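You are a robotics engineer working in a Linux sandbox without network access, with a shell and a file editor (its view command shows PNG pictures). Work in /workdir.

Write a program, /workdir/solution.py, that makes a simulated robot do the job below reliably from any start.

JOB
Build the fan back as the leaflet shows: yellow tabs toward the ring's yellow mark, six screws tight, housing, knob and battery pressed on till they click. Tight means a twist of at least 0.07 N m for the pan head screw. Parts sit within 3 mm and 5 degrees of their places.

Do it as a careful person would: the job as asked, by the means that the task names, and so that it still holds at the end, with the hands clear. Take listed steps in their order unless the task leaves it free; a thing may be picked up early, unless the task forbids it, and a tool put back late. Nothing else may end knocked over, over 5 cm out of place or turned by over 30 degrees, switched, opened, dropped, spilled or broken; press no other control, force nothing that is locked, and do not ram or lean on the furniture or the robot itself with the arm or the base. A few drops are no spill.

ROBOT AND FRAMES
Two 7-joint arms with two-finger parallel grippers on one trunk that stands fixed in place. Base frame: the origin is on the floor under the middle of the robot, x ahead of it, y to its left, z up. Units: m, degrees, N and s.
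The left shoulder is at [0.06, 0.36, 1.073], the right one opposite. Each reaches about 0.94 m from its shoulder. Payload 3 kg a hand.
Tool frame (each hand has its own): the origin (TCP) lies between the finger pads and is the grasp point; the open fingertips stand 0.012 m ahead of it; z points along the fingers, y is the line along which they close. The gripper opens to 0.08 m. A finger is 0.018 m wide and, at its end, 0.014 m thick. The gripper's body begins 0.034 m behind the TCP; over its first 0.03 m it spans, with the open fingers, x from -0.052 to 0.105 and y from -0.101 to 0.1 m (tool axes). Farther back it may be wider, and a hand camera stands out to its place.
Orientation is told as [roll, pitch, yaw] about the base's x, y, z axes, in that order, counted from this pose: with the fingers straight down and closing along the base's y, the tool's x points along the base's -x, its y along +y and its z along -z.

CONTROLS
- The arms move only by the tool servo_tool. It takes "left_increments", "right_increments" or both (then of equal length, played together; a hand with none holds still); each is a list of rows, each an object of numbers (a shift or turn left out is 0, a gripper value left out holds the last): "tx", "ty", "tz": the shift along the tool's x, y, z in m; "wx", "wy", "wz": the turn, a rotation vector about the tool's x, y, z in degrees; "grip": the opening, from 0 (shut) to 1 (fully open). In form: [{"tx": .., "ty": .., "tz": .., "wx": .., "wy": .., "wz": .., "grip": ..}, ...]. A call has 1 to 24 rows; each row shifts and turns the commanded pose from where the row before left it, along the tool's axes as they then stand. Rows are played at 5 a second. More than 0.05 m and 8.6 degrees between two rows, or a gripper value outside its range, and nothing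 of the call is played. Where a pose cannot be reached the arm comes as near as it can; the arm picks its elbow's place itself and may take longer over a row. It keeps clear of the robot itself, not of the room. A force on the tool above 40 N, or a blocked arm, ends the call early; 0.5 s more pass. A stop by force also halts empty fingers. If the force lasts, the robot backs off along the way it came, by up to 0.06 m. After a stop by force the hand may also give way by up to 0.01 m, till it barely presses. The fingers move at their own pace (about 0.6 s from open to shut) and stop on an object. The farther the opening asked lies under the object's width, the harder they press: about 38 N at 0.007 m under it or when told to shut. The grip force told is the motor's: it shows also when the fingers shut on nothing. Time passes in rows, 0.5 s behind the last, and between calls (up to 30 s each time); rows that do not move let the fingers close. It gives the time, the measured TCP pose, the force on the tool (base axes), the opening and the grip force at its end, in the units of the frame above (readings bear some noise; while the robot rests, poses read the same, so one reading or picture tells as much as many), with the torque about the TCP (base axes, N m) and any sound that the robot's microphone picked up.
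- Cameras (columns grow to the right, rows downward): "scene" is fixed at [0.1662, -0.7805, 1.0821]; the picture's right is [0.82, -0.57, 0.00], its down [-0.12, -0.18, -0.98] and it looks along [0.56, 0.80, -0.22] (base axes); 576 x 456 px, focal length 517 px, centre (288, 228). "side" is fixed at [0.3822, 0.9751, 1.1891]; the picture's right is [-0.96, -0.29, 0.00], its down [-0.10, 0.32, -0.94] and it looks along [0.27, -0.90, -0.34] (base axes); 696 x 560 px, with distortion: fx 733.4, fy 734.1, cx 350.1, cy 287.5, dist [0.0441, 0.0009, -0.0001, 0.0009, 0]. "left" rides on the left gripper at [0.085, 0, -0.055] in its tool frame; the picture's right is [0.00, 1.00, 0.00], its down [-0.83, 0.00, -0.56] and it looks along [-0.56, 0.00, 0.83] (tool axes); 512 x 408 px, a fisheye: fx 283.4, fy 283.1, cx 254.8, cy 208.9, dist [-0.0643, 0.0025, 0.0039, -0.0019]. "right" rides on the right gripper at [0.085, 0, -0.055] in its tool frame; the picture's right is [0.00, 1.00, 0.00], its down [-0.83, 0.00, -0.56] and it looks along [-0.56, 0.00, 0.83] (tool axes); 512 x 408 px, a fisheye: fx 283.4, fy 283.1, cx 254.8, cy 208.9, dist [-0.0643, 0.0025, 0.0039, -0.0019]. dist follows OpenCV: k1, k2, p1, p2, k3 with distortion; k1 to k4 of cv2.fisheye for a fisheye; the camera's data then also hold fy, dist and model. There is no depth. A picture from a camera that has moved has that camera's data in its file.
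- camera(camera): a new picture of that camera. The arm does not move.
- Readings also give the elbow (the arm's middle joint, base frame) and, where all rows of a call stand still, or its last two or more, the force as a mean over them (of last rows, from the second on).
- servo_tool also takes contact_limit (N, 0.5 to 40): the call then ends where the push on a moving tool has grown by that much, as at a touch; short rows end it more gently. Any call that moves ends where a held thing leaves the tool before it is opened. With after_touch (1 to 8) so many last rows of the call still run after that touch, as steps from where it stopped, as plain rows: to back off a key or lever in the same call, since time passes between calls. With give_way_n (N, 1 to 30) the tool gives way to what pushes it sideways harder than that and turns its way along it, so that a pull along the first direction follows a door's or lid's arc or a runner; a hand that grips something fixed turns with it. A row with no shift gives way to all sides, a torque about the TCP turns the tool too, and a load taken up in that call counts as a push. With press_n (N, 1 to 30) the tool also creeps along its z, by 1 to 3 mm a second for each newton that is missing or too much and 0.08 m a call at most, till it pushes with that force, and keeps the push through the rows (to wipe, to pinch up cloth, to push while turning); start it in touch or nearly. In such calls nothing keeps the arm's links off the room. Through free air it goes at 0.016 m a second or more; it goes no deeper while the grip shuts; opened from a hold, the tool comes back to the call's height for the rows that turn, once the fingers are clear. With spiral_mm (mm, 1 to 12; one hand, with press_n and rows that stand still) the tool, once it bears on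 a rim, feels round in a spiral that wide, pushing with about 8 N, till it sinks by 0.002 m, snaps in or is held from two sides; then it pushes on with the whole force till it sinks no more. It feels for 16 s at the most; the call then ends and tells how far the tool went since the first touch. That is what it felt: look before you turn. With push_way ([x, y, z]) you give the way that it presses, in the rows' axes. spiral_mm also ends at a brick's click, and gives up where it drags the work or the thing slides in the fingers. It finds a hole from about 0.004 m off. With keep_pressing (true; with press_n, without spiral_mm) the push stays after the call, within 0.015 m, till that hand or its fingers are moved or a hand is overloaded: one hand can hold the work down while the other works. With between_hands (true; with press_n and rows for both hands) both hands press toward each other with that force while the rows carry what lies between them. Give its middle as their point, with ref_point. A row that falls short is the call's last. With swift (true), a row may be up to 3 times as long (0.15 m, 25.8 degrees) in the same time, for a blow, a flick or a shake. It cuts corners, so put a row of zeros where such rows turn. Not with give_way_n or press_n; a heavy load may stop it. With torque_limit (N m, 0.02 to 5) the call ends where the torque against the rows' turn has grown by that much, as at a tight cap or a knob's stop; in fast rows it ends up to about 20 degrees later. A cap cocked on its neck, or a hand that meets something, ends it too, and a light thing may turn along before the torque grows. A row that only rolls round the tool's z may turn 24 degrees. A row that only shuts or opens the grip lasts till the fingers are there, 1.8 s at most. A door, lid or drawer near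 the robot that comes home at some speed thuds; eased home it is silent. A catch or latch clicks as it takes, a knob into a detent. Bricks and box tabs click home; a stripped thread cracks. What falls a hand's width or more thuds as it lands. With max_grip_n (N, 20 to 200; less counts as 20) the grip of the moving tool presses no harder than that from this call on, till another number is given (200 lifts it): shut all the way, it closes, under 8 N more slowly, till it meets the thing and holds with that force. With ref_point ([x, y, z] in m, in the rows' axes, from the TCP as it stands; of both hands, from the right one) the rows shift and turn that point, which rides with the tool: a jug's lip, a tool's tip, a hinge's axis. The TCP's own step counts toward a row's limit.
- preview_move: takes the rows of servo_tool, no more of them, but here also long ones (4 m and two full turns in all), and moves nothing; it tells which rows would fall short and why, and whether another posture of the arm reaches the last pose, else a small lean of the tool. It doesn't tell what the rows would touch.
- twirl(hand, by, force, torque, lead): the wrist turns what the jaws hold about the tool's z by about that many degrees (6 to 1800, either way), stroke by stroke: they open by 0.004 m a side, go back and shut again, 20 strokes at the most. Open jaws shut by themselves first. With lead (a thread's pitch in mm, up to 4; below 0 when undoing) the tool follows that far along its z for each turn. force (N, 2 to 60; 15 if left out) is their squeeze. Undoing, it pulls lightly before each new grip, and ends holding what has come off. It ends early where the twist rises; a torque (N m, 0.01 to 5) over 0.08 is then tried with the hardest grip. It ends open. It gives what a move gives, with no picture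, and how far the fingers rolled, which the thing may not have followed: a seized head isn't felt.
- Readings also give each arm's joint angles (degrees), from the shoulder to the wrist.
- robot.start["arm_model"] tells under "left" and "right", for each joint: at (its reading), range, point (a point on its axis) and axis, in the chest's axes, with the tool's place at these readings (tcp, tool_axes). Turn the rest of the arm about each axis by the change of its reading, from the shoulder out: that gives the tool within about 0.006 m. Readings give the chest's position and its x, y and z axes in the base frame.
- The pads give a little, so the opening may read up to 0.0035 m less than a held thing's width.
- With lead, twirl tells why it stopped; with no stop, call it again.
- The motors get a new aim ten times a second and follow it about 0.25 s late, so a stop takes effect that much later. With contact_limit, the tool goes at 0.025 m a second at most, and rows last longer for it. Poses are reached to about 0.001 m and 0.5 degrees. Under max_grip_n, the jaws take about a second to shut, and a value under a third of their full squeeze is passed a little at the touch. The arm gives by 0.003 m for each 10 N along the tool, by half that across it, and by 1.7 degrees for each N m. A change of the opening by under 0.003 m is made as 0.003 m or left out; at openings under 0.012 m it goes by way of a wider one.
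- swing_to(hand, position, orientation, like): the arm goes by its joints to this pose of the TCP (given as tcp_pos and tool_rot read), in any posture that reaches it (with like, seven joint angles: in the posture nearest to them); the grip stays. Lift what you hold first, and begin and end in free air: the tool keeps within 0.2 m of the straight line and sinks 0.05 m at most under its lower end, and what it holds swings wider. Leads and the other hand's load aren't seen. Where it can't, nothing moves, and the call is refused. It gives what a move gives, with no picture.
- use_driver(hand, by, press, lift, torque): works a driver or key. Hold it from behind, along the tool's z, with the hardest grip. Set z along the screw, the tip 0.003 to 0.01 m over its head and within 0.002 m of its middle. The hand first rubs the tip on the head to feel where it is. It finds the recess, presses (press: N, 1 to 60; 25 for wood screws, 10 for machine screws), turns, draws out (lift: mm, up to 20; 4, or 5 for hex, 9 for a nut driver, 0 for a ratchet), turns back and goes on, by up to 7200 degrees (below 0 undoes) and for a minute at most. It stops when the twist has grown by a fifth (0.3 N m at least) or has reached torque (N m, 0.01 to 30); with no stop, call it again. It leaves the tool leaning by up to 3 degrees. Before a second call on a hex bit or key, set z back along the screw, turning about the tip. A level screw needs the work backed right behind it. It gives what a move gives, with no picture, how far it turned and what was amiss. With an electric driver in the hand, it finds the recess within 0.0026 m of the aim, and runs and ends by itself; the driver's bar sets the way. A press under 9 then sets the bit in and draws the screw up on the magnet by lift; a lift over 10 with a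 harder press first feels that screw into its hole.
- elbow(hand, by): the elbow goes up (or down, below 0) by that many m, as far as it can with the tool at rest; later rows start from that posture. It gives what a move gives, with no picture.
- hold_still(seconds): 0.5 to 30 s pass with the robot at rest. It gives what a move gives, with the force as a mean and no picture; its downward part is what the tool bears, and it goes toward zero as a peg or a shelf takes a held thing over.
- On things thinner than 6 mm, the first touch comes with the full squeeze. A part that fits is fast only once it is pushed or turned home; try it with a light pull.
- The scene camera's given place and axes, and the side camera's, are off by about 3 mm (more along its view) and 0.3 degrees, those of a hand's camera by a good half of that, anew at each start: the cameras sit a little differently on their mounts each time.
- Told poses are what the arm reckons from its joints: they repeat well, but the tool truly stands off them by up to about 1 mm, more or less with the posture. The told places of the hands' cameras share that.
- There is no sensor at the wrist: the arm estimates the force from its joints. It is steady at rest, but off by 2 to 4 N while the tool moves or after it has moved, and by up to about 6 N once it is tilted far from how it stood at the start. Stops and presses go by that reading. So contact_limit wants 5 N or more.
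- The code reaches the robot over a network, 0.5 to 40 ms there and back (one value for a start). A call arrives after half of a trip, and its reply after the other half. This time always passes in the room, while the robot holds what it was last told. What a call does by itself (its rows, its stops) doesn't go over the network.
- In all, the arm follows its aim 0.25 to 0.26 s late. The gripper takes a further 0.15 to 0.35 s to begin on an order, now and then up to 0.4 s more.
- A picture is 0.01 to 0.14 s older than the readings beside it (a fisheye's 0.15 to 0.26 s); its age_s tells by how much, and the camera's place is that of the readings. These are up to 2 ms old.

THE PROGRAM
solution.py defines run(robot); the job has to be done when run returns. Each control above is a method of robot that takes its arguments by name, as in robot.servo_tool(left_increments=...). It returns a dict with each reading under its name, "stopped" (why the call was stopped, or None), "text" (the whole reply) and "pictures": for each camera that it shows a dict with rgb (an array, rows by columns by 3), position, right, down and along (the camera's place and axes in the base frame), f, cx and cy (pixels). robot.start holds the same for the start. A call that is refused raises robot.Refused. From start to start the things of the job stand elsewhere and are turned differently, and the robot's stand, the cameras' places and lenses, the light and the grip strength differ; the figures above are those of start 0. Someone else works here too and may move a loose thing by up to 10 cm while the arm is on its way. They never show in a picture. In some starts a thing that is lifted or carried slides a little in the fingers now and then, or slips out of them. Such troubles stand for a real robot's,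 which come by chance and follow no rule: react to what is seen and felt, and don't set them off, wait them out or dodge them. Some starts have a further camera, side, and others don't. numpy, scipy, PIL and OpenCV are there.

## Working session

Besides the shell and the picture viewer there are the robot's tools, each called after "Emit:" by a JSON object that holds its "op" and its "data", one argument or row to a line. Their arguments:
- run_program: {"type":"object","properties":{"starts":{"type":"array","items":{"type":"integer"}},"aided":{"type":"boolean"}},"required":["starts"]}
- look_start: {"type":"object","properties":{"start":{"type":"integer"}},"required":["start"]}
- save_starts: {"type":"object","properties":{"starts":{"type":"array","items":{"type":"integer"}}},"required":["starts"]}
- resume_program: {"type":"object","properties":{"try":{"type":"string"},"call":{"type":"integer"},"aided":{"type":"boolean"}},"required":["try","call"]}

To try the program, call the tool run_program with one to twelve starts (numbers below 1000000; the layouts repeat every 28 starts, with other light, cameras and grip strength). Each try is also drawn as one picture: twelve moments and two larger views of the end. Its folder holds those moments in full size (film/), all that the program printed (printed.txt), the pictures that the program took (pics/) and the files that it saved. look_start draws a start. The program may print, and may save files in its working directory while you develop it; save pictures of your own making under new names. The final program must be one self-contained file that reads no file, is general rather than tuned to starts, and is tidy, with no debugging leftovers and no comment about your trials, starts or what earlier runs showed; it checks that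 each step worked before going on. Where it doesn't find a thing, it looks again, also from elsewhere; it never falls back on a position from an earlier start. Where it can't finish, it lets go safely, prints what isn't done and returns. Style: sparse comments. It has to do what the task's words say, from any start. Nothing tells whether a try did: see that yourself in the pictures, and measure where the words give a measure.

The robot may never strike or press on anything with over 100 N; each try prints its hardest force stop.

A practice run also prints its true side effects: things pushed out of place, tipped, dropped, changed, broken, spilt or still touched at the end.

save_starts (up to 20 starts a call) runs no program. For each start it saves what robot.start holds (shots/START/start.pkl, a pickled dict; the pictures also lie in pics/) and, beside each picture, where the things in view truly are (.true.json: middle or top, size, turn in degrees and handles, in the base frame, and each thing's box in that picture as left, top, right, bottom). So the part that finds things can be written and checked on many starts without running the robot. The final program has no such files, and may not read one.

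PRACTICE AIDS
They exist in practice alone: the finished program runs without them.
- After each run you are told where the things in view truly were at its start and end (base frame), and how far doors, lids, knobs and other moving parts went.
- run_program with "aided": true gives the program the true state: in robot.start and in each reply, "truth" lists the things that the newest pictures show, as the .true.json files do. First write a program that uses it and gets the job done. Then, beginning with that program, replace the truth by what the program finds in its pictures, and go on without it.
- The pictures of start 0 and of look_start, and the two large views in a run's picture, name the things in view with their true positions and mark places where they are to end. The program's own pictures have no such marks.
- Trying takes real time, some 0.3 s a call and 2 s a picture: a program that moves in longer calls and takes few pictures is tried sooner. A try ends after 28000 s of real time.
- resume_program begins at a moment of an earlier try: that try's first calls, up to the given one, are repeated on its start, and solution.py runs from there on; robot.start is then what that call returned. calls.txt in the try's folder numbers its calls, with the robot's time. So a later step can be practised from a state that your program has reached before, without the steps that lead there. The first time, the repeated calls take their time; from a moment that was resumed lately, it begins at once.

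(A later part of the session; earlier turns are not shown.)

```bash
cd /workdir; cat lg; cat build.py
```

```text
#!/bin/bash
# lg RUN [fromcall [tocall]]
awk -v a=${2:-0} -v b=${3:-99999} '$1>=a && $1<=b' /workdir/runs/$1/log.txt | grep -v "  find \|  spots\|  screws \|it sank and bears" | sed -E "s/\(the readings are from after the stop\)//; s/; the commanded pose is now the measured one//; s/yaw -?0.0 //; s/tilt 0 ?//; s/\['tiperr//; s/'\]//; s/^([0-9]+) [0-9]+ +/\1 /; s/\.0?([], ])/\1/g; s/, / /g; s/ +/ /g; s/-0([] ])/0\1/g; s/\[ /[/g; s/([[ -])0\./\1./g" | cut -c1-170
"""build.py final | dev [stop=STEP] [resume=RUNDIR:CALL]"""
import sys, glob, re, pickle, base64, zlib
src=''.join(open(f).read() for f in sorted(glob.glob('/workdir/prog/[a-y]_*.py')))
o=dict(a.split('=') for a in sys.argv[2:])
if sys.argv[1]=='final':
    src=''.join(l for l in src.splitlines(True) if not l.lstrip().startswith('note('))
else:
    res=None
    if 'resume' in o:
        d,c=o['resume'].split(':'); s=[s for s in pickle.load(open(glob.glob(f'/workdir/runs/{d}/states.pkl')[0],'rb'))['states'] if s['calls']==int(c)][0]
        res=base64.b64encode(zlib.compress(pickle.dumps(s))).decode()
    src+=f'\nSTOP={o.get("stop")!r}\nRESUME={res!r}\n'+open('/workdir/prog/z_dev.py').read()
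if 'exp' in o: src+=open('/workdir/exp/'+o['exp']+'.py').read()
compile(src,'s','exec'); open('/workdir/solution.py','w').write(src); print(len(src.splitlines()),'lines')
```

```bash
cd /workdir && for r in 394 414; do echo == $r; ./lg 062_start$r | grep -n -i -B6 -A6 "force" | head -70; done
```

```text
== 394
80-346 sunk [.3 1.1 -1] F [1 0 3] w 7.7 err [0 -.7 .5] tilt 3 
81-353 see block v33 .73 [-.1 .3 0] -.1 
82-353 see screw v33 .93 [0 0 0] 99.7 err [.2 0 0] [.81 .82 .78 .93]
83-353 STEP stand_screw_ahead ()
84-353 plan lying screw [655.4 -331.8 751.8] right 8.1 detour [0 45 -118]
85-362 see screw v34 .98 [1.1 .4 0] -6.4 err [.3 .2 .5] tilt 79 [.98 .82 .73]
86:370 ! stopped in row 1 (right hand): the force on the tool passed its limit at 40 N 
87:370 PRINT stand_screw_ahead: stopped in row 1 (right hand): the force on the tool passed its limit at 40 N 
88-374 swung off [6 0 -6 0 1 0 0] .6
89-412 STEP stand_screw_ahead ()
90-412 plan lying screw [658.5 -331.1 751.8] right 7.5 detour [-1 45 -119]
91-422 see screw v43 .97 [.1 -.4 0] -1.7 err [.7 0 -.5] tilt 80 [.97 .8 .7]
92-431 gripped w 7.7 z 0 err [1.5 4.2 0] tilt 82
93-436 brought [.4 .1 8.1] F [0 -3 2] w 7.7 err [-.7 4.5 -.7] tilt 82 [0 44 -90]
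== 414
314-1088 see guard v94 .55 [-3 -.6 0] -1 err [2.4 1.7 0] yaw 1 
315-1091 brought [-.1 .1 18.6] F [0 -1 -1] w 64.2 err [.7 .5 .4] [0 0 -1]
316-1092 sunk [.9 .3 13.9] F [0 0 0] w 64.2 err [-.2 .4 .1] tilt 1 
317-1093 felt [5.6 2.1 .9] F [-9 4 7] w 64.2 err [-.2 .8 .1] yaw -.1 tilt 1 
318-1094 felt [5.3 1.5 3.5] F [-4 6 -3] w 64.2 err [0 .3 -.5] yaw .2 tilt 1 
319-1096 felt [6.2 1.8 .4] F [-10 2 12] w 64.2 err [.3 0 -.4] yaw .8 tilt 1 
320:1098 ! stopped in row 2 (right hand): the force on the tool passed its limit at 40 N 
321:1098 PRINT mount: stopped in row 2 (right hand): the force on the tool passed its limit at 40 N 
322-1129 swung off [-9 0 10 0 -1 0 1] 1.2
323-1172 examined housing v103 [553.3 -246.1 750] err [.7 1.1 -.5] yaw -.1 tilt 0 [(1.68 'hou' .66) (1.51 'hou' .68) (0.82 'inv' .57)]
324-1172 STEP mount ('housing',)
325-1172 plan housing [553.3 -246.1 750] right .1 direct [0 0 -89]
326-1182 see housing v106 .68 [-.5 1 0] .1 err [1.2 .1 -.5] yaw -.2 
327-1191 gripped w 55.5 z -.2 err [0 -.2 .7] yaw -.6 
```

```bash
cd /workdir && cat prog/c_arm.py prog/f_job.py
```

```text
class Chain:
    """The kinematics of one arm, for many poses at once."""

    def __init__(self, model, chest):
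        self.at, self.limits = np.array(model['at']), np.array(model['range']) + (1.0, -1.0)
        self.limits[3, 0] = 34
        self.axes = np.array(model['axis']) @ chest[:3, :3].T
        self.axes /= length(self.axes)[:, None]
        self.points = apply(chest, model['point'])
        self.tool = chest @ pose(model['tcp'], Rotation.from_matrix(np.array(model['tool_axes']).T).as_matrix())
        self.shoulder = self.points[1]
        self.base_sense, self.roll_sense = np.sign(self.axes[0, 2]), -np.sign(self.axes[6] @ self.tool[:3, 2])

    def bearing(self, tools):
        offset = tools[..., :3, 3] - self.shoulder
        return np.degrees(np.arctan2(offset[..., 1], offset[..., 0]))

    def forward(self, joints):
        frame = np.tile(np.eye(4), (len(joints), 1, 1))
        axes, points = [], []
        for axis, point, angle in zip(self.axes, self.points, (joints - self.at).T):
            axes.append(frame[:, :3, :3] @ axis)
            points.append(apply(frame, point))
            step = np.tile(np.eye(4), (len(joints), 1, 1))
            step[:, :3, :3] = turn(np.outer(angle, axis))
            step[:, :3, 3] = point - step[:, :3, :3] @ point
            frame = frame @ step
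        return frame @ self.tool, np.stack(axes, 1), np.stack(points, 1)

    def solve(self, tools, spare=3, near=None):
        """Joint angles, near the given ones or else with the elbow on top, and whether they reach the poses."""
        low, high = self.limits[:, 0] + spare, self.limits[:, 1] - spare
        bearing, middle = self.bearing(tools), self.limits[6].mean()
        joints = np.tile([0.0, 20.0, 0.0, 100.0, 0.0, 60.0, 0.0], (len(tools), 1))
        joints[:, 0] = bearing * self.base_sense
        joints[:, 6] = middle + wrap((tool_angles(tools)[:, 2] - bearing) * self.roll_sense - middle)
        if near is not None:
            joints[:] = near
        free = np.tile([1.0, 1, near is not None, 1, 1, 1, 1], (len(tools), 1))
        for count in range(28):
            reached, axes, points = self.forward(joints)
            twist = Rotation.from_matrix(tools[:, :3, :3] @ np.swapaxes(reached[:, :3, :3], 1, 2)).as_rotvec()
            error = np.hstack([tools[:, :3, 3] - reached[:, :3, 3], twist * 0.3])
            if length(error).max() < 1e-4:
                break
            rates = np.concatenate([np.cross(axes, reached[:, None, :3, 3] - points), axes * 0.3], 2) * free[..., None]
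            gram = np.swapaxes(rates, 1, 2) @ rates + np.eye(6) * (2e-5 + 0.05 * length(error) ** 2)[:, None, None]
            step = np.degrees((rates @ np.linalg.solve(gram, error[..., None]))[..., 0])
            wanted = joints + step / np.maximum(1, np.abs(step).max(1) / 25)[:, None]
            joints = np.clip(wanted, low, high)
            if count >= 10:
                free = ((joints > low) & (joints < high)).astype(float)
        return joints, (length(error) < 5e-4) & (np.abs(joints[:, 2]) < 40)

    def strain(self, joints):
        room = np.minimum(joints - self.limits[:, 0], self.limits[:, 1] - joints)
        return np.sum(np.maximum(1 - room / (16, 16, 16, 26, 16, 16, 16), 0) ** 2, 1) * 2.5 + (joints[:, 2] / 30) ** 2

    def underside(self, joints):
        """Points under the wrist and the forearm."""
        _, axes, points = self.forward(joints)
        wrist, elbow, across = points[:, 5], points[:, 3], axes[:, 5]
        centres = np.stack([wrist + (elbow - wrist) * along + across * side
                            for along in (0, .15, .3, .5, .7) for side in (-.075, 0, .075)], 1)
        ball = np.array([v / length(v) for v in np.array(list(product((-1, 0, 1), (-1, 0, 1), (-1, 0)))) if v.any()])
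        return (centres[:, :, None] + ball * 0.056).reshape(len(joints), -1, 3)


class Hand:
    """One arm with its gripper. `aim` is the pose that it was last told to take."""
    GIVE = 0.0003  # m per N

    def __init__(self, link, side):
        self.link, self.side = link, side
        start = link.reply
        self.chain = Chain(start['arm_model'][side], pose(start['chest position'], np.array(start['chest axes']).T))
        self.aim = self.pose
        self.lens_shift, self.grasp, self.misses = np.zeros(3), None, []

    def reading(self, name):
        return np.array(self.link.reply[f'{self.side}_{name}'], float)

    @property
    def pose(self):
        roll, pitch, yaw = self.reading('tool_rot')
        return pose(self.reading('tcp_pos'), tool_axes(yaw, pitch, roll))

    @property
    def width(self):
        return float(self.reading('width'))

    @staticmethod
    def rows(start, end, pace=0.045):
        spin = Rotation.from_matrix(start[:3, :3].T @ end[:3, :3]).as_rotvec(degrees=True)
        count = int(max(1, np.ceil(apart(start, end) / pace), np.ceil(length(spin) / 8.4)))
        shifts = [(end - start)[:3, 3] / count @ start[:3, :3] @ turn(spin * i / count) for i in range(count)]
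        return [dict(zip(('tx', 'ty', 'tz', 'wx', 'wy', 'wz'), map(float, [*shift, *spin / count])))
                for shift in shifts]

    def play(self, rows, **options):
        for first in range(0, len(rows), 24):
            reply = self.link.call('servo_tool', **{f'{self.side}_increments': rows[first:first + 24]}, **options)
            why = reply['stopped'] or ''
            if 'out of reach' in reply['text']:
                self.aim = self.pose
                raise NoRoom(f'the {self.side} arm fell short')
            if 'left the tool' in why or 'blocked' in why or why and not options:
                self.aim = self.pose
                raise Setback(why)
            if why:
                break
        return reply

    def follow(self, *poses, pace=0.03):
        rows = [row for start, end in pairwise((self.aim, *poses)) if not np.allclose(start, end)
                for row in self.rows(start, end, pace)]
        self.aim = poses[-1]
        if rows:
            self.play(rows)

    def swing(self, tool, joints):
        """Goes by short strides, since the robot may choose a way of its own for a long one."""
        start = self.reading('joint angles')
        postures = np.linspace(start, joints, int(np.abs(joints - start).max() / 35) + 2)[1:]
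        for aim, posture in zip([*self.chain.forward(postures)[0][:-1], tool], postures):
            note('swinging', posture)
            try:
                reply = self.link.call('swing_to', hand=self.side, position=aim[:3, 3].tolist(),
                                       orientation=tool_angles(aim).tolist(), like=posture.tolist())
            except Refusal:
                note('refused', sys.exc_info()[1], self.reading('joint angles').round(), posture.round(), joints.round())
                self.follow(aim)
                continue
            note('swung', aim, posture)
            self.aim = aim
            if reply['stopped'] or apart(self.pose, aim) > 0.01:
                self.aim = self.pose
                raise Setback(reply['stopped']) if reply['stopped'] else NoRoom(f'the {self.side} arm fell short')

    def lift(self, by, pace=0.015):
        self.follow(shifted(self.aim, UP * by), pace=pace)

    def settle(self, points):
        """Corrects the hand until those points of the tool stand where they were told to."""
        for _ in range(3):
            if length(apply(self.aim, points) - apply(self.pose, points)).max() < 0.0007:
                break
            self.play([{key: 0.8 * value for key, value in row.items()} for row in self.rows(self.pose, self.aim)])

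    def slide(self, end, pace, force):
        """Goes gently to the pose; tells whether something stopped the hand first."""
        rows, self.aim = self.rows(self.aim, end, pace), end
        return self.play(rows, contact_limit=force)['stopped'] is not None

    def probe(self, height, pace=0.003, force=6):
        """Goes down or up until the TCP is at that height; tells whether something stopped it first."""
        touched = self.slide(at_height(self.aim, height), pace, force)
        if touched:
            self.aim = at_height(self.aim, self.pose[2, 3])
        return touched

    def press(self, force, rows=5, **options):
        reply = self.play([{'tz': 0.0}] * rows, press_n=force, push_way=(-self.aim[2, :3]).tolist(), **options)
        self.aim = self.pose if reply['stopped'] else at_height(self.aim, self.pose[2, 3] - force * self.GIVE)
        return reply

    def ease(self):
        self.follow(at_height(self.aim, self.pose[2, 3]), pace=0.003)

    def grip(self, opening):
        self.play([{'grip': float(np.clip(opening / 0.08, 0, 1))}])

    def open_wide(self):
        if self.width < 0.078:
            self.grip(0.08)

    def picture(self):
        self.play([{'tz': 0.0}])
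        picture = self.link.call('camera', camera=self.side)['pictures'][self.side]
        return View(picture, self.width, self.lens_shift)


class Link:
    """The robot, its newest readings, and what it has heard."""

    def __init__(self, robot):
        self.robot, self.reply, self.sounds = robot, dict(robot.start), ''

    def call(self, name, **arguments):
        try:
            reply = getattr(self.robot, name)(**arguments)
        except self.robot.Refused as refusal:
            raise Refusal(f'{name} was refused: {refusal}') from refusal
        self.reply.update(reply)
        self.sounds += ' '.join(line for line in reply['text'].splitlines() if 'heard' in line)
        return reply


# What each part is mounted on, and its pose in that.
SEATS = {
    'guard': ('ring', pose((0, 0, 0.023))), 'handle': ('guard', pose((-0.081, 0, 0.07))),
    'housing': ('guard', pose((0.014, 0, 0.0585))), 'knob': ('housing', pose((-0.036, 0, 0.024))),
    'battery': ('housing', pose((0.021, 0, 0.024))),
}
# The mouths of the screw holes in the guard's frame.
RING_HOLES = [(x, y, 0.0065) for x, y in product((0.0919, -0.0919), repeat=2)]
HANDLE_HOLES = [(-0.07, y, 0.0723) for y in (-0.046, 0.046)]
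STANDING_DEPTH, TIGHT_DEPTH = 0.008, 0.012
# The turns of the fan at which the ring's lugs clear the jig's clamps.
FAN_YAWS = (0, 180, 135, -135, 45, -45)


class Job(Workplace):
    def __init__(self, robot):
        super().__init__(robot)
        self.tight, self.mounted = set(), set()
        self.just_seen, self.in_doubt, self.refused = None, True, 0

    def build(self):
        for _ in BLOCK_HOLES:
            self.attempt(self.stand_screw_ahead)
        self.attempt(self.clear_jig)
        self.attempt(self.mount, 'guard')
        self.fasten(RING_HOLES)
        self.attempt(self.present, HANDLE_HOLES)
        self.attempt(self.mount, 'handle')
        self.fasten(HANDLE_HOLES)
        self.attempt(self.turn_fan, 0)
        for name in ('housing', 'knob', 'battery'):
            self.attempt(self.mount, name)

    def left_to_do(self):
        names = [name for name in SEATS if name not in self.mounted]
        return names + [f'{6 - len(self.tight)} of the screws'] * (len(self.tight) < 6)

    def attempt(self, step, *arguments):
        """Does a step. After a setback it gets the hand free and looks at everything anew before it tries again."""
        for number in range(8):
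            try:
                if self.in_doubt:
                    self.recover()
                    self.take_stock(0.03 * (number > 1))
                    self.in_doubt = False
                note('step', step.__name__, arguments)
                return step(*arguments)
            except Setback as setback:
                print(f'{step.__name__}: {setback}')
                self.in_doubt = True
        raise GiveUp(f'{step.__name__} keeps failing')

    def recover(self):
        """Gets the hand clear and empty."""
        hand, load = self.hand, self.load()
        if load is not None and hand.width < hand.grasp.widths[0]:
            load.put(load.pose)
            load = None
        if load is None:
            hand.grip(hand.width + 0.01)
        with suppress(Setback):
            hand.lift(0.03)
        if load is not None:
            self.put_away(load)

    def take_stock(self, scatter=0.0):
        """Looks at everything anew. A screw that vanished over a hole is taken to be in it till the driver tells."""
        self.survey(scatter)
        guard, screw = self['guard'], self.handled
        if self.tight and guard.carrier is None:
            self.turn_fan(self.nearest_yaw())
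        for hole in set(RING_HOLES + HANDLE_HOLES) - set(self.seated) if len(self.screws) == 5 else ():
            if screw and screw.kind == 'screw' and length((screw.place - apply(guard.pose, hole))[:2]) < 0.025:
                self.screws.append(screw)
                screw.put(guard.pose @ pose(hole - UP * STANDING_DEPTH), guard)

    def withdraw(self):
        """Parks the hands. What cannot be put away is set down on the spot."""
        with suppress(Setback):
            self.recover()
        with suppress(Setback):
            if self.load() is not None:
                self.hand.probe(BENCH + 0.015, 0.005, 9)
                self.let_go(self.load(), self.load().pose)
        for hand in self.hands.values():
            with suppress(Setback):
                self.park(hand)

    # Taking and leaving things

    def next_move(self, candidates, goals):
        """A thing to move, a plan for it, and whether that plan takes one of the candidates to a goal."""
        ranked = sorted(((thing, self.direct(thing, goals)) for thing in candidates),
                        key=lambda pair: min(pair[1].cost, 9) + apart(pair[0].pose, goals[0]))
        for thing, direct in ranked:
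            if direct.cost > 5 and (thing.kind in PARTS or thing in self.loose_screws()):
                other, detour = self.shifting(thing, goals)
                if detour.cost + 2.5 < direct.cost:
                    return other, detour, False
            if direct.hand:
                return thing, direct, True
        raise NoGrasp(f'no grasp suits the {candidates[0].kind}')

    def shifting(self, thing, goals, later=()):
        """The thing, or first one that is in its way, and a plan to lay that down elsewhere."""
        room = Thing('room', pose((*thing.place[:2], BENCH)), [lathe([(0, 120), (20, 120)])])
        for other in self.blockers(thing):
            detour = self.detour(other, later=[room, Thing('guard', self.fan_pose(0))])
            if detour.hand:
                return other, detour
        return thing, self.detour(thing, goals, later)

    def fetch(self, candidates, goals):
        """Takes one of the candidates in a grasp that suits a goal, shifting things on the mat first if need be."""
        for _ in range(12):
            thing, plan, straight = self.next_move(candidates, goals)
            note('plan', thing, plan, straight)
            if self.pick_up(thing, plan):
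                if straight:
                    return thing
                self.set_down(thing, plan.goal)
        raise Setback(f'the {candidates[0].kind} never came to lie well')
< truncated lines 323-527 >
...sert(self, screw, base, seat, depth, tries):
        """Lowers a screw into a hole. The tries are few, since each miss tilts it further between the pads."""
        goal, rim, slack = base.pose @ seat, depth, 0.001 + depth / 7
        for height in self.dabs(screw, goal, 0.0007, depth + 0.0025, tries):
            rim = max(rim, min(height, depth + 0.002))
            if slack < height < rim - 0.0012:
                self.feel_in(screw, goal, 5, 1.5)
                height = self.sink(screw, goal, 0.0045)
            if height < -0.004 and base.kind == 'guard':
                raise Setback('the screw went down beside its hole')
            if height < slack:
                return self.let_go(screw, shifted(goal, UP * (depth - STANDING_DEPTH)), base)

    def hole_seats(self, hole):
        return any_yaw(pose(hole - UP * 0.007))

    def seat_screw(self, hole, via):
        """Puts a screw into the hole. If it is far from the block, the hands pass it on in the hole `via`."""
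        guard, seats = self['guard'], self.hole_seats(hole)
        if hole in self.seated:
            return
        self.lay_anew(hole)
        self.stand_screw_ahead()
        if via and via not in self.seated:
            self.seat_screw(via, None)
        elif not via and not self.ready_screws():
            if not self.loose_screws():
                raise Setback('a screw is not to be seen')
            self.rake(self.loose_screws()[0])
            self.stand_screw()
        if via and self.direct(self.seated[via], guard.pose @ seats).hand is None:
            return
        screw = self.fetch([self.seated[via]] if via else self.ready_screws(), guard.pose @ seats)
        seat = seats[self.choose(screw, guard.pose @ seats)]
        view = self.look(apply(guard.pose, hole), guard.pose @ seat @ inverse(screw.local), 0.16)
        self.sight_hole(hole, view)
        if (offset := hole_offset(view, apply(guard.pose, hole))) is not None:
            guard.put(shifted(guard.pose, offset * (length(offset) > 0.0007)), guard.carrier)
        note('disc', None if offset is None else (offset[:2] * 1000).round(1))
        self.refused += 1
        self.insert(screw, guard, seat, 0.007, min(8 + 6 * self.refused, 26))
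        self.refused = 0

    def lay_anew(self, hole):
        """Lays the guard or the handle anew if its first screw will not go in."""
        name, holes = ('guard', RING_HOLES) if hole in RING_HOLES else ('handle', HANDLE_HOLES)
        if self.refused > 1 and not set(holes) & set(self.seated):
            self.refused = 0
            self.mounted.discard(name)
        if name not in self.mounted:
            self.mount(name)

    def ready_screws(self):
        return [screw for screw in self.screws if screw.carrier is self['block']]

    @property
    def seated(self):
        return {hole: screw for hole in RING_HOLES + HANDLE_HOLES for screw in self.screws
                if screw.carrier is self['guard'] and length(screw.local[:2, 3] - hole[:2]) < 0.01}

    def driver_goals(self, guard_pose, hole):
        return any_yaw(pose(apply(guard_pose, hole) + UP * 0.005))

    def within_reach(self, holes, guard_pose):
        """The holes that can be served with the guard in that pose: the cost, and the hole to pass the screw on in."""
        guard, driver = self['guard'], self['driver']
        actual, guard.local = guard.local, inverse(guard.carrier.pose) @ guard_pose
        relief, guard.local = Relief(self.all_but(driver, *self.screws)), actual
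        sources = np.array([self['block'].pose @ pose((0, 0, 0.012)),
                            *(guard_pose @ pose(hole - UP * STANDING_DEPTH) for hole in holes)])
        seating = np.array([[plan.cost for plan in self.plan(sources, guard_pose @ self.hole_seats(hole),
                                                             GRASPS['standing screw'], relief)] for hole in holes])
        seating[:, 1:] += seating[:, 0] + 1.5
        driving = [self.plan(driver.pose[None], self.driver_goals(guard_pose, hole), GRASPS['driver'], relief)[0].cost
                   for hole in holes]
        note('reach', yaw_of(guard_pose), seating.min(1), driving)
        return {hole: (costs.min() + cost, [None, *holes][costs.argmin()])
                for hole, costs, cost in zip(holes, seating, driving) if costs.min() < 10 and cost < 6}

    def fasten(self, holes):
        for _ in range(8):
            holes = [hole for hole in holes if hole not in self.tight]
            if not holes:
                return
            near = self.attempt(self.present, holes)
            for hole in sorted(near, key=lambda hole: near[hole] is None):
                self.attempt(self.seat_screw, hole, near[hole])
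            for hole in near:
                self.attempt(self.tighten, hole)
            self.attempt(self.return_driver)
        raise GiveUp('a screw does not stay in its hole')

    def tighten(self, hole):
        driver, guard = self['driver'], self['guard']
        if hole not in self.seated:
            return
        if driver.carrier is not None and self.placing_costs(driver, self.driver_goals(guard.pose, hole)).min() > 4:
            self.return_driver()
        if driver.carrier is None:
            self.fetch([driver], self.driver_goals(guard.pose, hole))
        hand, choice = self.hand, self.choose(driver, self.driver_goals(guard.pose, hole))
        self.bring(driver, self.driver_goals(guard.pose, hole)[choice], 0.016)
        view = hand.picture()
        self.sight_load(view)
        self.sight_hole(hole, view)
        head = self.find_recess(self.seated[hole], self.driver_goals(guard.pose, hole)[choice])
        clicked = any('click' in hand.press(14, 8)['text'] for _ in range(5) if driver.place[2] > head - 0.0088)
        note('driven', driver, self.driver_goals(guard.pose, hole)[choice])
        home = driver.place[2] < apply(guard.pose, hole)[2] + 0.005 or driver.place[2] < head - 0.006
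        askew = (apply(guard.pose, hole) - driver.place) * (1, 1, 0)
        if clicked and length(askew) > 0.003:
            driver.put(shifted(driver.pose, askew * 0.8), hand)
        self.draw_out()
        if not (clicked and home):
            raise Setback('the screw is not tight')
        self.seated[hole].local = pose(hole - UP * TIGHT_DEPTH)
        self.tight.add(hole)
        self['ring'].put(guard.pose @ inverse(SEATS['guard'][1]), guard)

    def sight_hole(self, hole, view):
        """Corrects the fan's pose from the view, most closely at that hole."""
        guard, handle = self['guard'], self['handle']
        seen = self.update(guard, view)
        solids = guard.solids + [solid.moved(handle.local) for solid in handle.solids if handle.carrier is guard]
        others = [thing for thing in self.all_but(handle) if thing is not guard]
        frame, score = fit(solids, guard.pose, [view], sliding(0.0025), others, hole, 0.03)
        note('update', guard, view, frame, score, others)
        if score > 0.55:
            guard.put(frame, guard.carrier)
        elif not seen:
            raise Setback('a screw hole is not to be seen')

    def find_recess(self, screw, goal):
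        """Dabs at a screw's head until the bit sinks into the recess; tells the height of the head."""
        hand, driver = self.hand, self['driver']
        places = plane_points(goal[:3, 3], (0.012, 0.012), 0.0005, 0)[..., :2].reshape(-1, 2)
        hand.follow(shifted(goal @ inverse(driver.local), UP * 0.012))
        target, dabs = goal[:2, 3] + 0.003 * hand.aim[:2, 1], []
        tip = driver.place
        for _ in range(24):
            hand.follow(shifted(hand.aim, np.append(target - tip[:2], 0)))
            touched = hand.probe((goal @ inverse(driver.local))[2, 3] - 0.0035, 0.0015, 5)
            tip = driver.place
            note('dab', np.round((tip - goal[:3, 3]) * 1000, 1), touched)
            dabs.append((tip[:2], tip[2] if touched else 0))
            head, odds = max(BENCH, *(height for _, height in dabs)), np.exp(-length(places - goal[:2, 3]) / 0.0012)
            if head < goal[2, 3] - 0.002:
                if len(dabs) == 6:
                    self.screws.remove(screw)
                    raise Setback('there is no screw in the hole')
                head = goal[2, 3] + 0.0047
            elif 0.0011 < head - dabs[-1][1] < 0.0043:
                return head
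            for place, height in dabs:
                nearest, farthest = [(1.3, 5.6), (0, 1.3), (5, 99)][np.digitize(head - height, (0.0011, 0.0043))]
                odds[np.abs(length(places - place) * 2000 - nearest - farthest) > farthest - nearest] *= 0.03
            target = places[ndimage.gaussian_filter(odds.reshape(49, 49), 1.5).argmax()]
            hand.lift(max(head, goal[2, 3] + 0.005) + 0.004 - tip[2])
        raise Setback('the bit did not find the recess')

    def draw_out(self):
        """Turns the bit back to the middle of its play before lifting it, or else it would take the fan along."""
        hand, tip, down = self.hand, self['driver'].place, self.hand.pose[2, 3]
        for _ in range(4):
            hand.lift(0.006)
            hand.follow(swivelled(hand.aim, tip, UP * 10))
            before = hand.picture()
            hand.follow(*(shifted(swivelled(hand.aim, tip, UP * (step % 2 * 2)), UP * 0.0025 * step)
                          for step in range(1, 9)))
            if not rose_with_bit(before, hand.picture()):
                return
            hand.probe(down - 0.002)
            hand.press(14)
        raise GiveUp('the bit sticks in a screw')

    def return_driver(self):
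        driver, goal = self['driver'], self['stand'].pose @ DRIVER_SEAT
        if driver.carrier is not None:
            next(height for height in self.dabs(driver, goal, 0.002, 0.068, 24) if height < 0.022)
            self.let_go(driver, goal)

    # The fan and its parts

    def fan_pose(self, yaw):
        return self['jig'].pose @ flat((0, 0, 0.012), yaw) @ SEATS['guard'][1]

    def nearest_yaw(self):
        return min(FAN_YAWS, key=lambda yaw: angle_between(self.fan_pose(yaw), self['guard'].pose))

    def present(self, holes):
        """Turns the fan in its jig if that brings more of the holes within reach; tells which are."""
        near = self.within_reach(holes, self['guard'].pose)
        if self.tight and sum(cost < 7 for cost, _ in near.values()) < len(holes):
            reached = {yaw: self.within_reach(holes, self.fan_pose(yaw)).values() for yaw in FAN_YAWS}
            self.turn_fan(max(FAN_YAWS, key=lambda yaw: sum(30 - cost for cost, _ in reached[yaw])))
            near = self.within_reach(holes, self['guard'].pose)
        if not near:
            raise GiveUp('a screw hole is out of reach')
        limit = 7 if len(near) == len(holes) and max(cost for cost, _ in near.values()) < 7 else 4
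        easiest = sorted(near, key=lambda hole: near[hole][0])[:2]
        return {hole: via for hole, (cost, via) in near.items() if cost < limit or hole in easiest}

    def turn_fan(self, yaw):
        guard, goal = self['guard'], self.fan_pose(yaw)
        if angle_between(goal, guard.pose) > 20 or guard.carrier is None:
            choices = [grasp for grasp in GRASPS['guard'] if 'handle' not in self.mounted or grasp.before[0, 0] > 0.5]
            plan = self.plan(guard.pose[None], goal[None], choices, Relief(self.all_but(guard)))[0]
            note('plan', guard, plan, True)
            if plan.hand is None or not self.pick_up(guard, plan):
                raise Setback('no grasp suits the fan')
            self.lower_fan(yaw)

    def lower_fan(self, yaw):
        guard, goal = self['guard'], self.fan_pose(yaw)
        self.nestle(guard, goal, 0.022)
        self.let_go(guard, goal, self['jig'])
        self.observe(guard, self.hand.aim)

    def nestle(self, thing, goal, lift):
        for height in self.dabs(thing, goal, 0.0022, lift, 12):
            if height > 0.0018:
                self.feel_in(thing, goal, 6, 3)
                height = self.sink(thing, goal)
            if height < 0.0018:
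                return

    def mount(self, name):
        part, base, seat = self[name], self[SEATS[name][0]], SEATS[name][1]
        seats = any_yaw(seat) if name == 'knob' else seat[None]
        if name == 'guard':
            self.sight_ring()
        try:
            self.fetch([part], base.pose @ seats)
        except NoGrasp:
            self.rake(part)
            self.fetch([part], base.pose @ seats)
        seat = seats[self.choose(part, base.pose @ seats)]
        if name != 'guard':
            tool = base.pose @ seat @ inverse(part.local)
            self.update(base, self.look(tool[:3, 3], tool, 0.13))
        {'guard': self.lay_guard, 'handle': self.lay_handle}.get(name, self.snap_on)(part, base, seat)
        self.mounted.add(name)

    def lay_guard(self, guard, ring, seat):
        goal = ring.pose @ seat
        self.nestle(guard, goal, 0.012)
        self.let_go(guard, goal, self['jig'])
        if not self.observe(guard, upright(self.hand.aim)) or apart(guard.pose, goal) > 0.012:
            guard.put(guard.pose)
            raise Setback('the guard is not on the ring')

    def lay_handle(self, handle, guard, seat):
        self.nestle(handle, guard.pose @ seat, 0.012)
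        self.let_go(handle, guard.pose @ seat, guard)
        view = self.close_up(handle, upright(self.hand.aim))
        if not self.update(handle, view):
            handle.put(handle.pose)
            raise Setback('the handle is not on the guard')
        others = [thing for thing in self.all_but() if thing is not guard]
        tabs = fit(guard.solids, guard.pose, [view], sliding(0.005, 3), others, seat[:3, 3], 0.075)[0]
        off = inverse(tabs @ seat) @ handle.pose
        note('handle off', off[:2, 3].round(4), yaw_of(off).round(1))
        if not -0.0012 < off[0, 3] < 0.0029 or abs(off[1, 3]) > 0.003 or abs(yaw_of(off)) > 4:
            handle.local = seat @ flat((*off[:2, 3], 0), yaw_of(off))
            raise Setback('the feet of the handle are not in their pockets')
        handle.local = seat

    def snap_on(self, part, base, seat):
        goal = base.pose @ seat
        self.bring(part, goal, 0.019 if part.kind == 'housing' else 0.012)
        self.link.sounds = ''
        self.sink(part, goal, 0)
        for _ in range(4):
            if (part.pose - goal)[2, 3] > 0.004:
                self.feel_in(part, goal, 28, 4)
            else:
                self.hand.press(30, 10)
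            self.hand.ease()
            note('felt', part, goal)
            if 'snap' in self.link.sounds:
                return self.let_go(part, goal, base)
        raise Setback(f'the {part.kind} did not click')


def run(robot):
    job = Job(robot)
    try:
        job.build()
    except Exception as reason:
        note('error', traceback.format_exc()[-900:])
        print(f'Stopped: {reason}. Not done: {", ".join(job.left_to_do())}.')
    job.withdraw()
```

```bash
cd /workdir && export OMP_NUM_THREADS=1 && python3 build.py final && python3 lint.py; cp solution.py keep/solution_063.py; grep -n "truth\|note(\|traceback\|open(\|import " solution.py | head -30
```

```text
2276 lines
unused in module {'GIVE', 'LIFTS', 'CELL', 'CORNER', 'MARGINS', 'SIZE'}
unused def __getitem__
undefined set()
long Counter()
2:from collections import namedtuple
3:from contextlib import suppress
4:from functools import cached_property, lru_cache
5:from itertools import islice, pairwise, product
7:import cv2
8:import numpy as np
9:from scipy import ndimage
10:from scipy.optimize import minimize
11:from scipy.spatial import ConvexHull
12:from scipy.spatial.transform import Rotation
```

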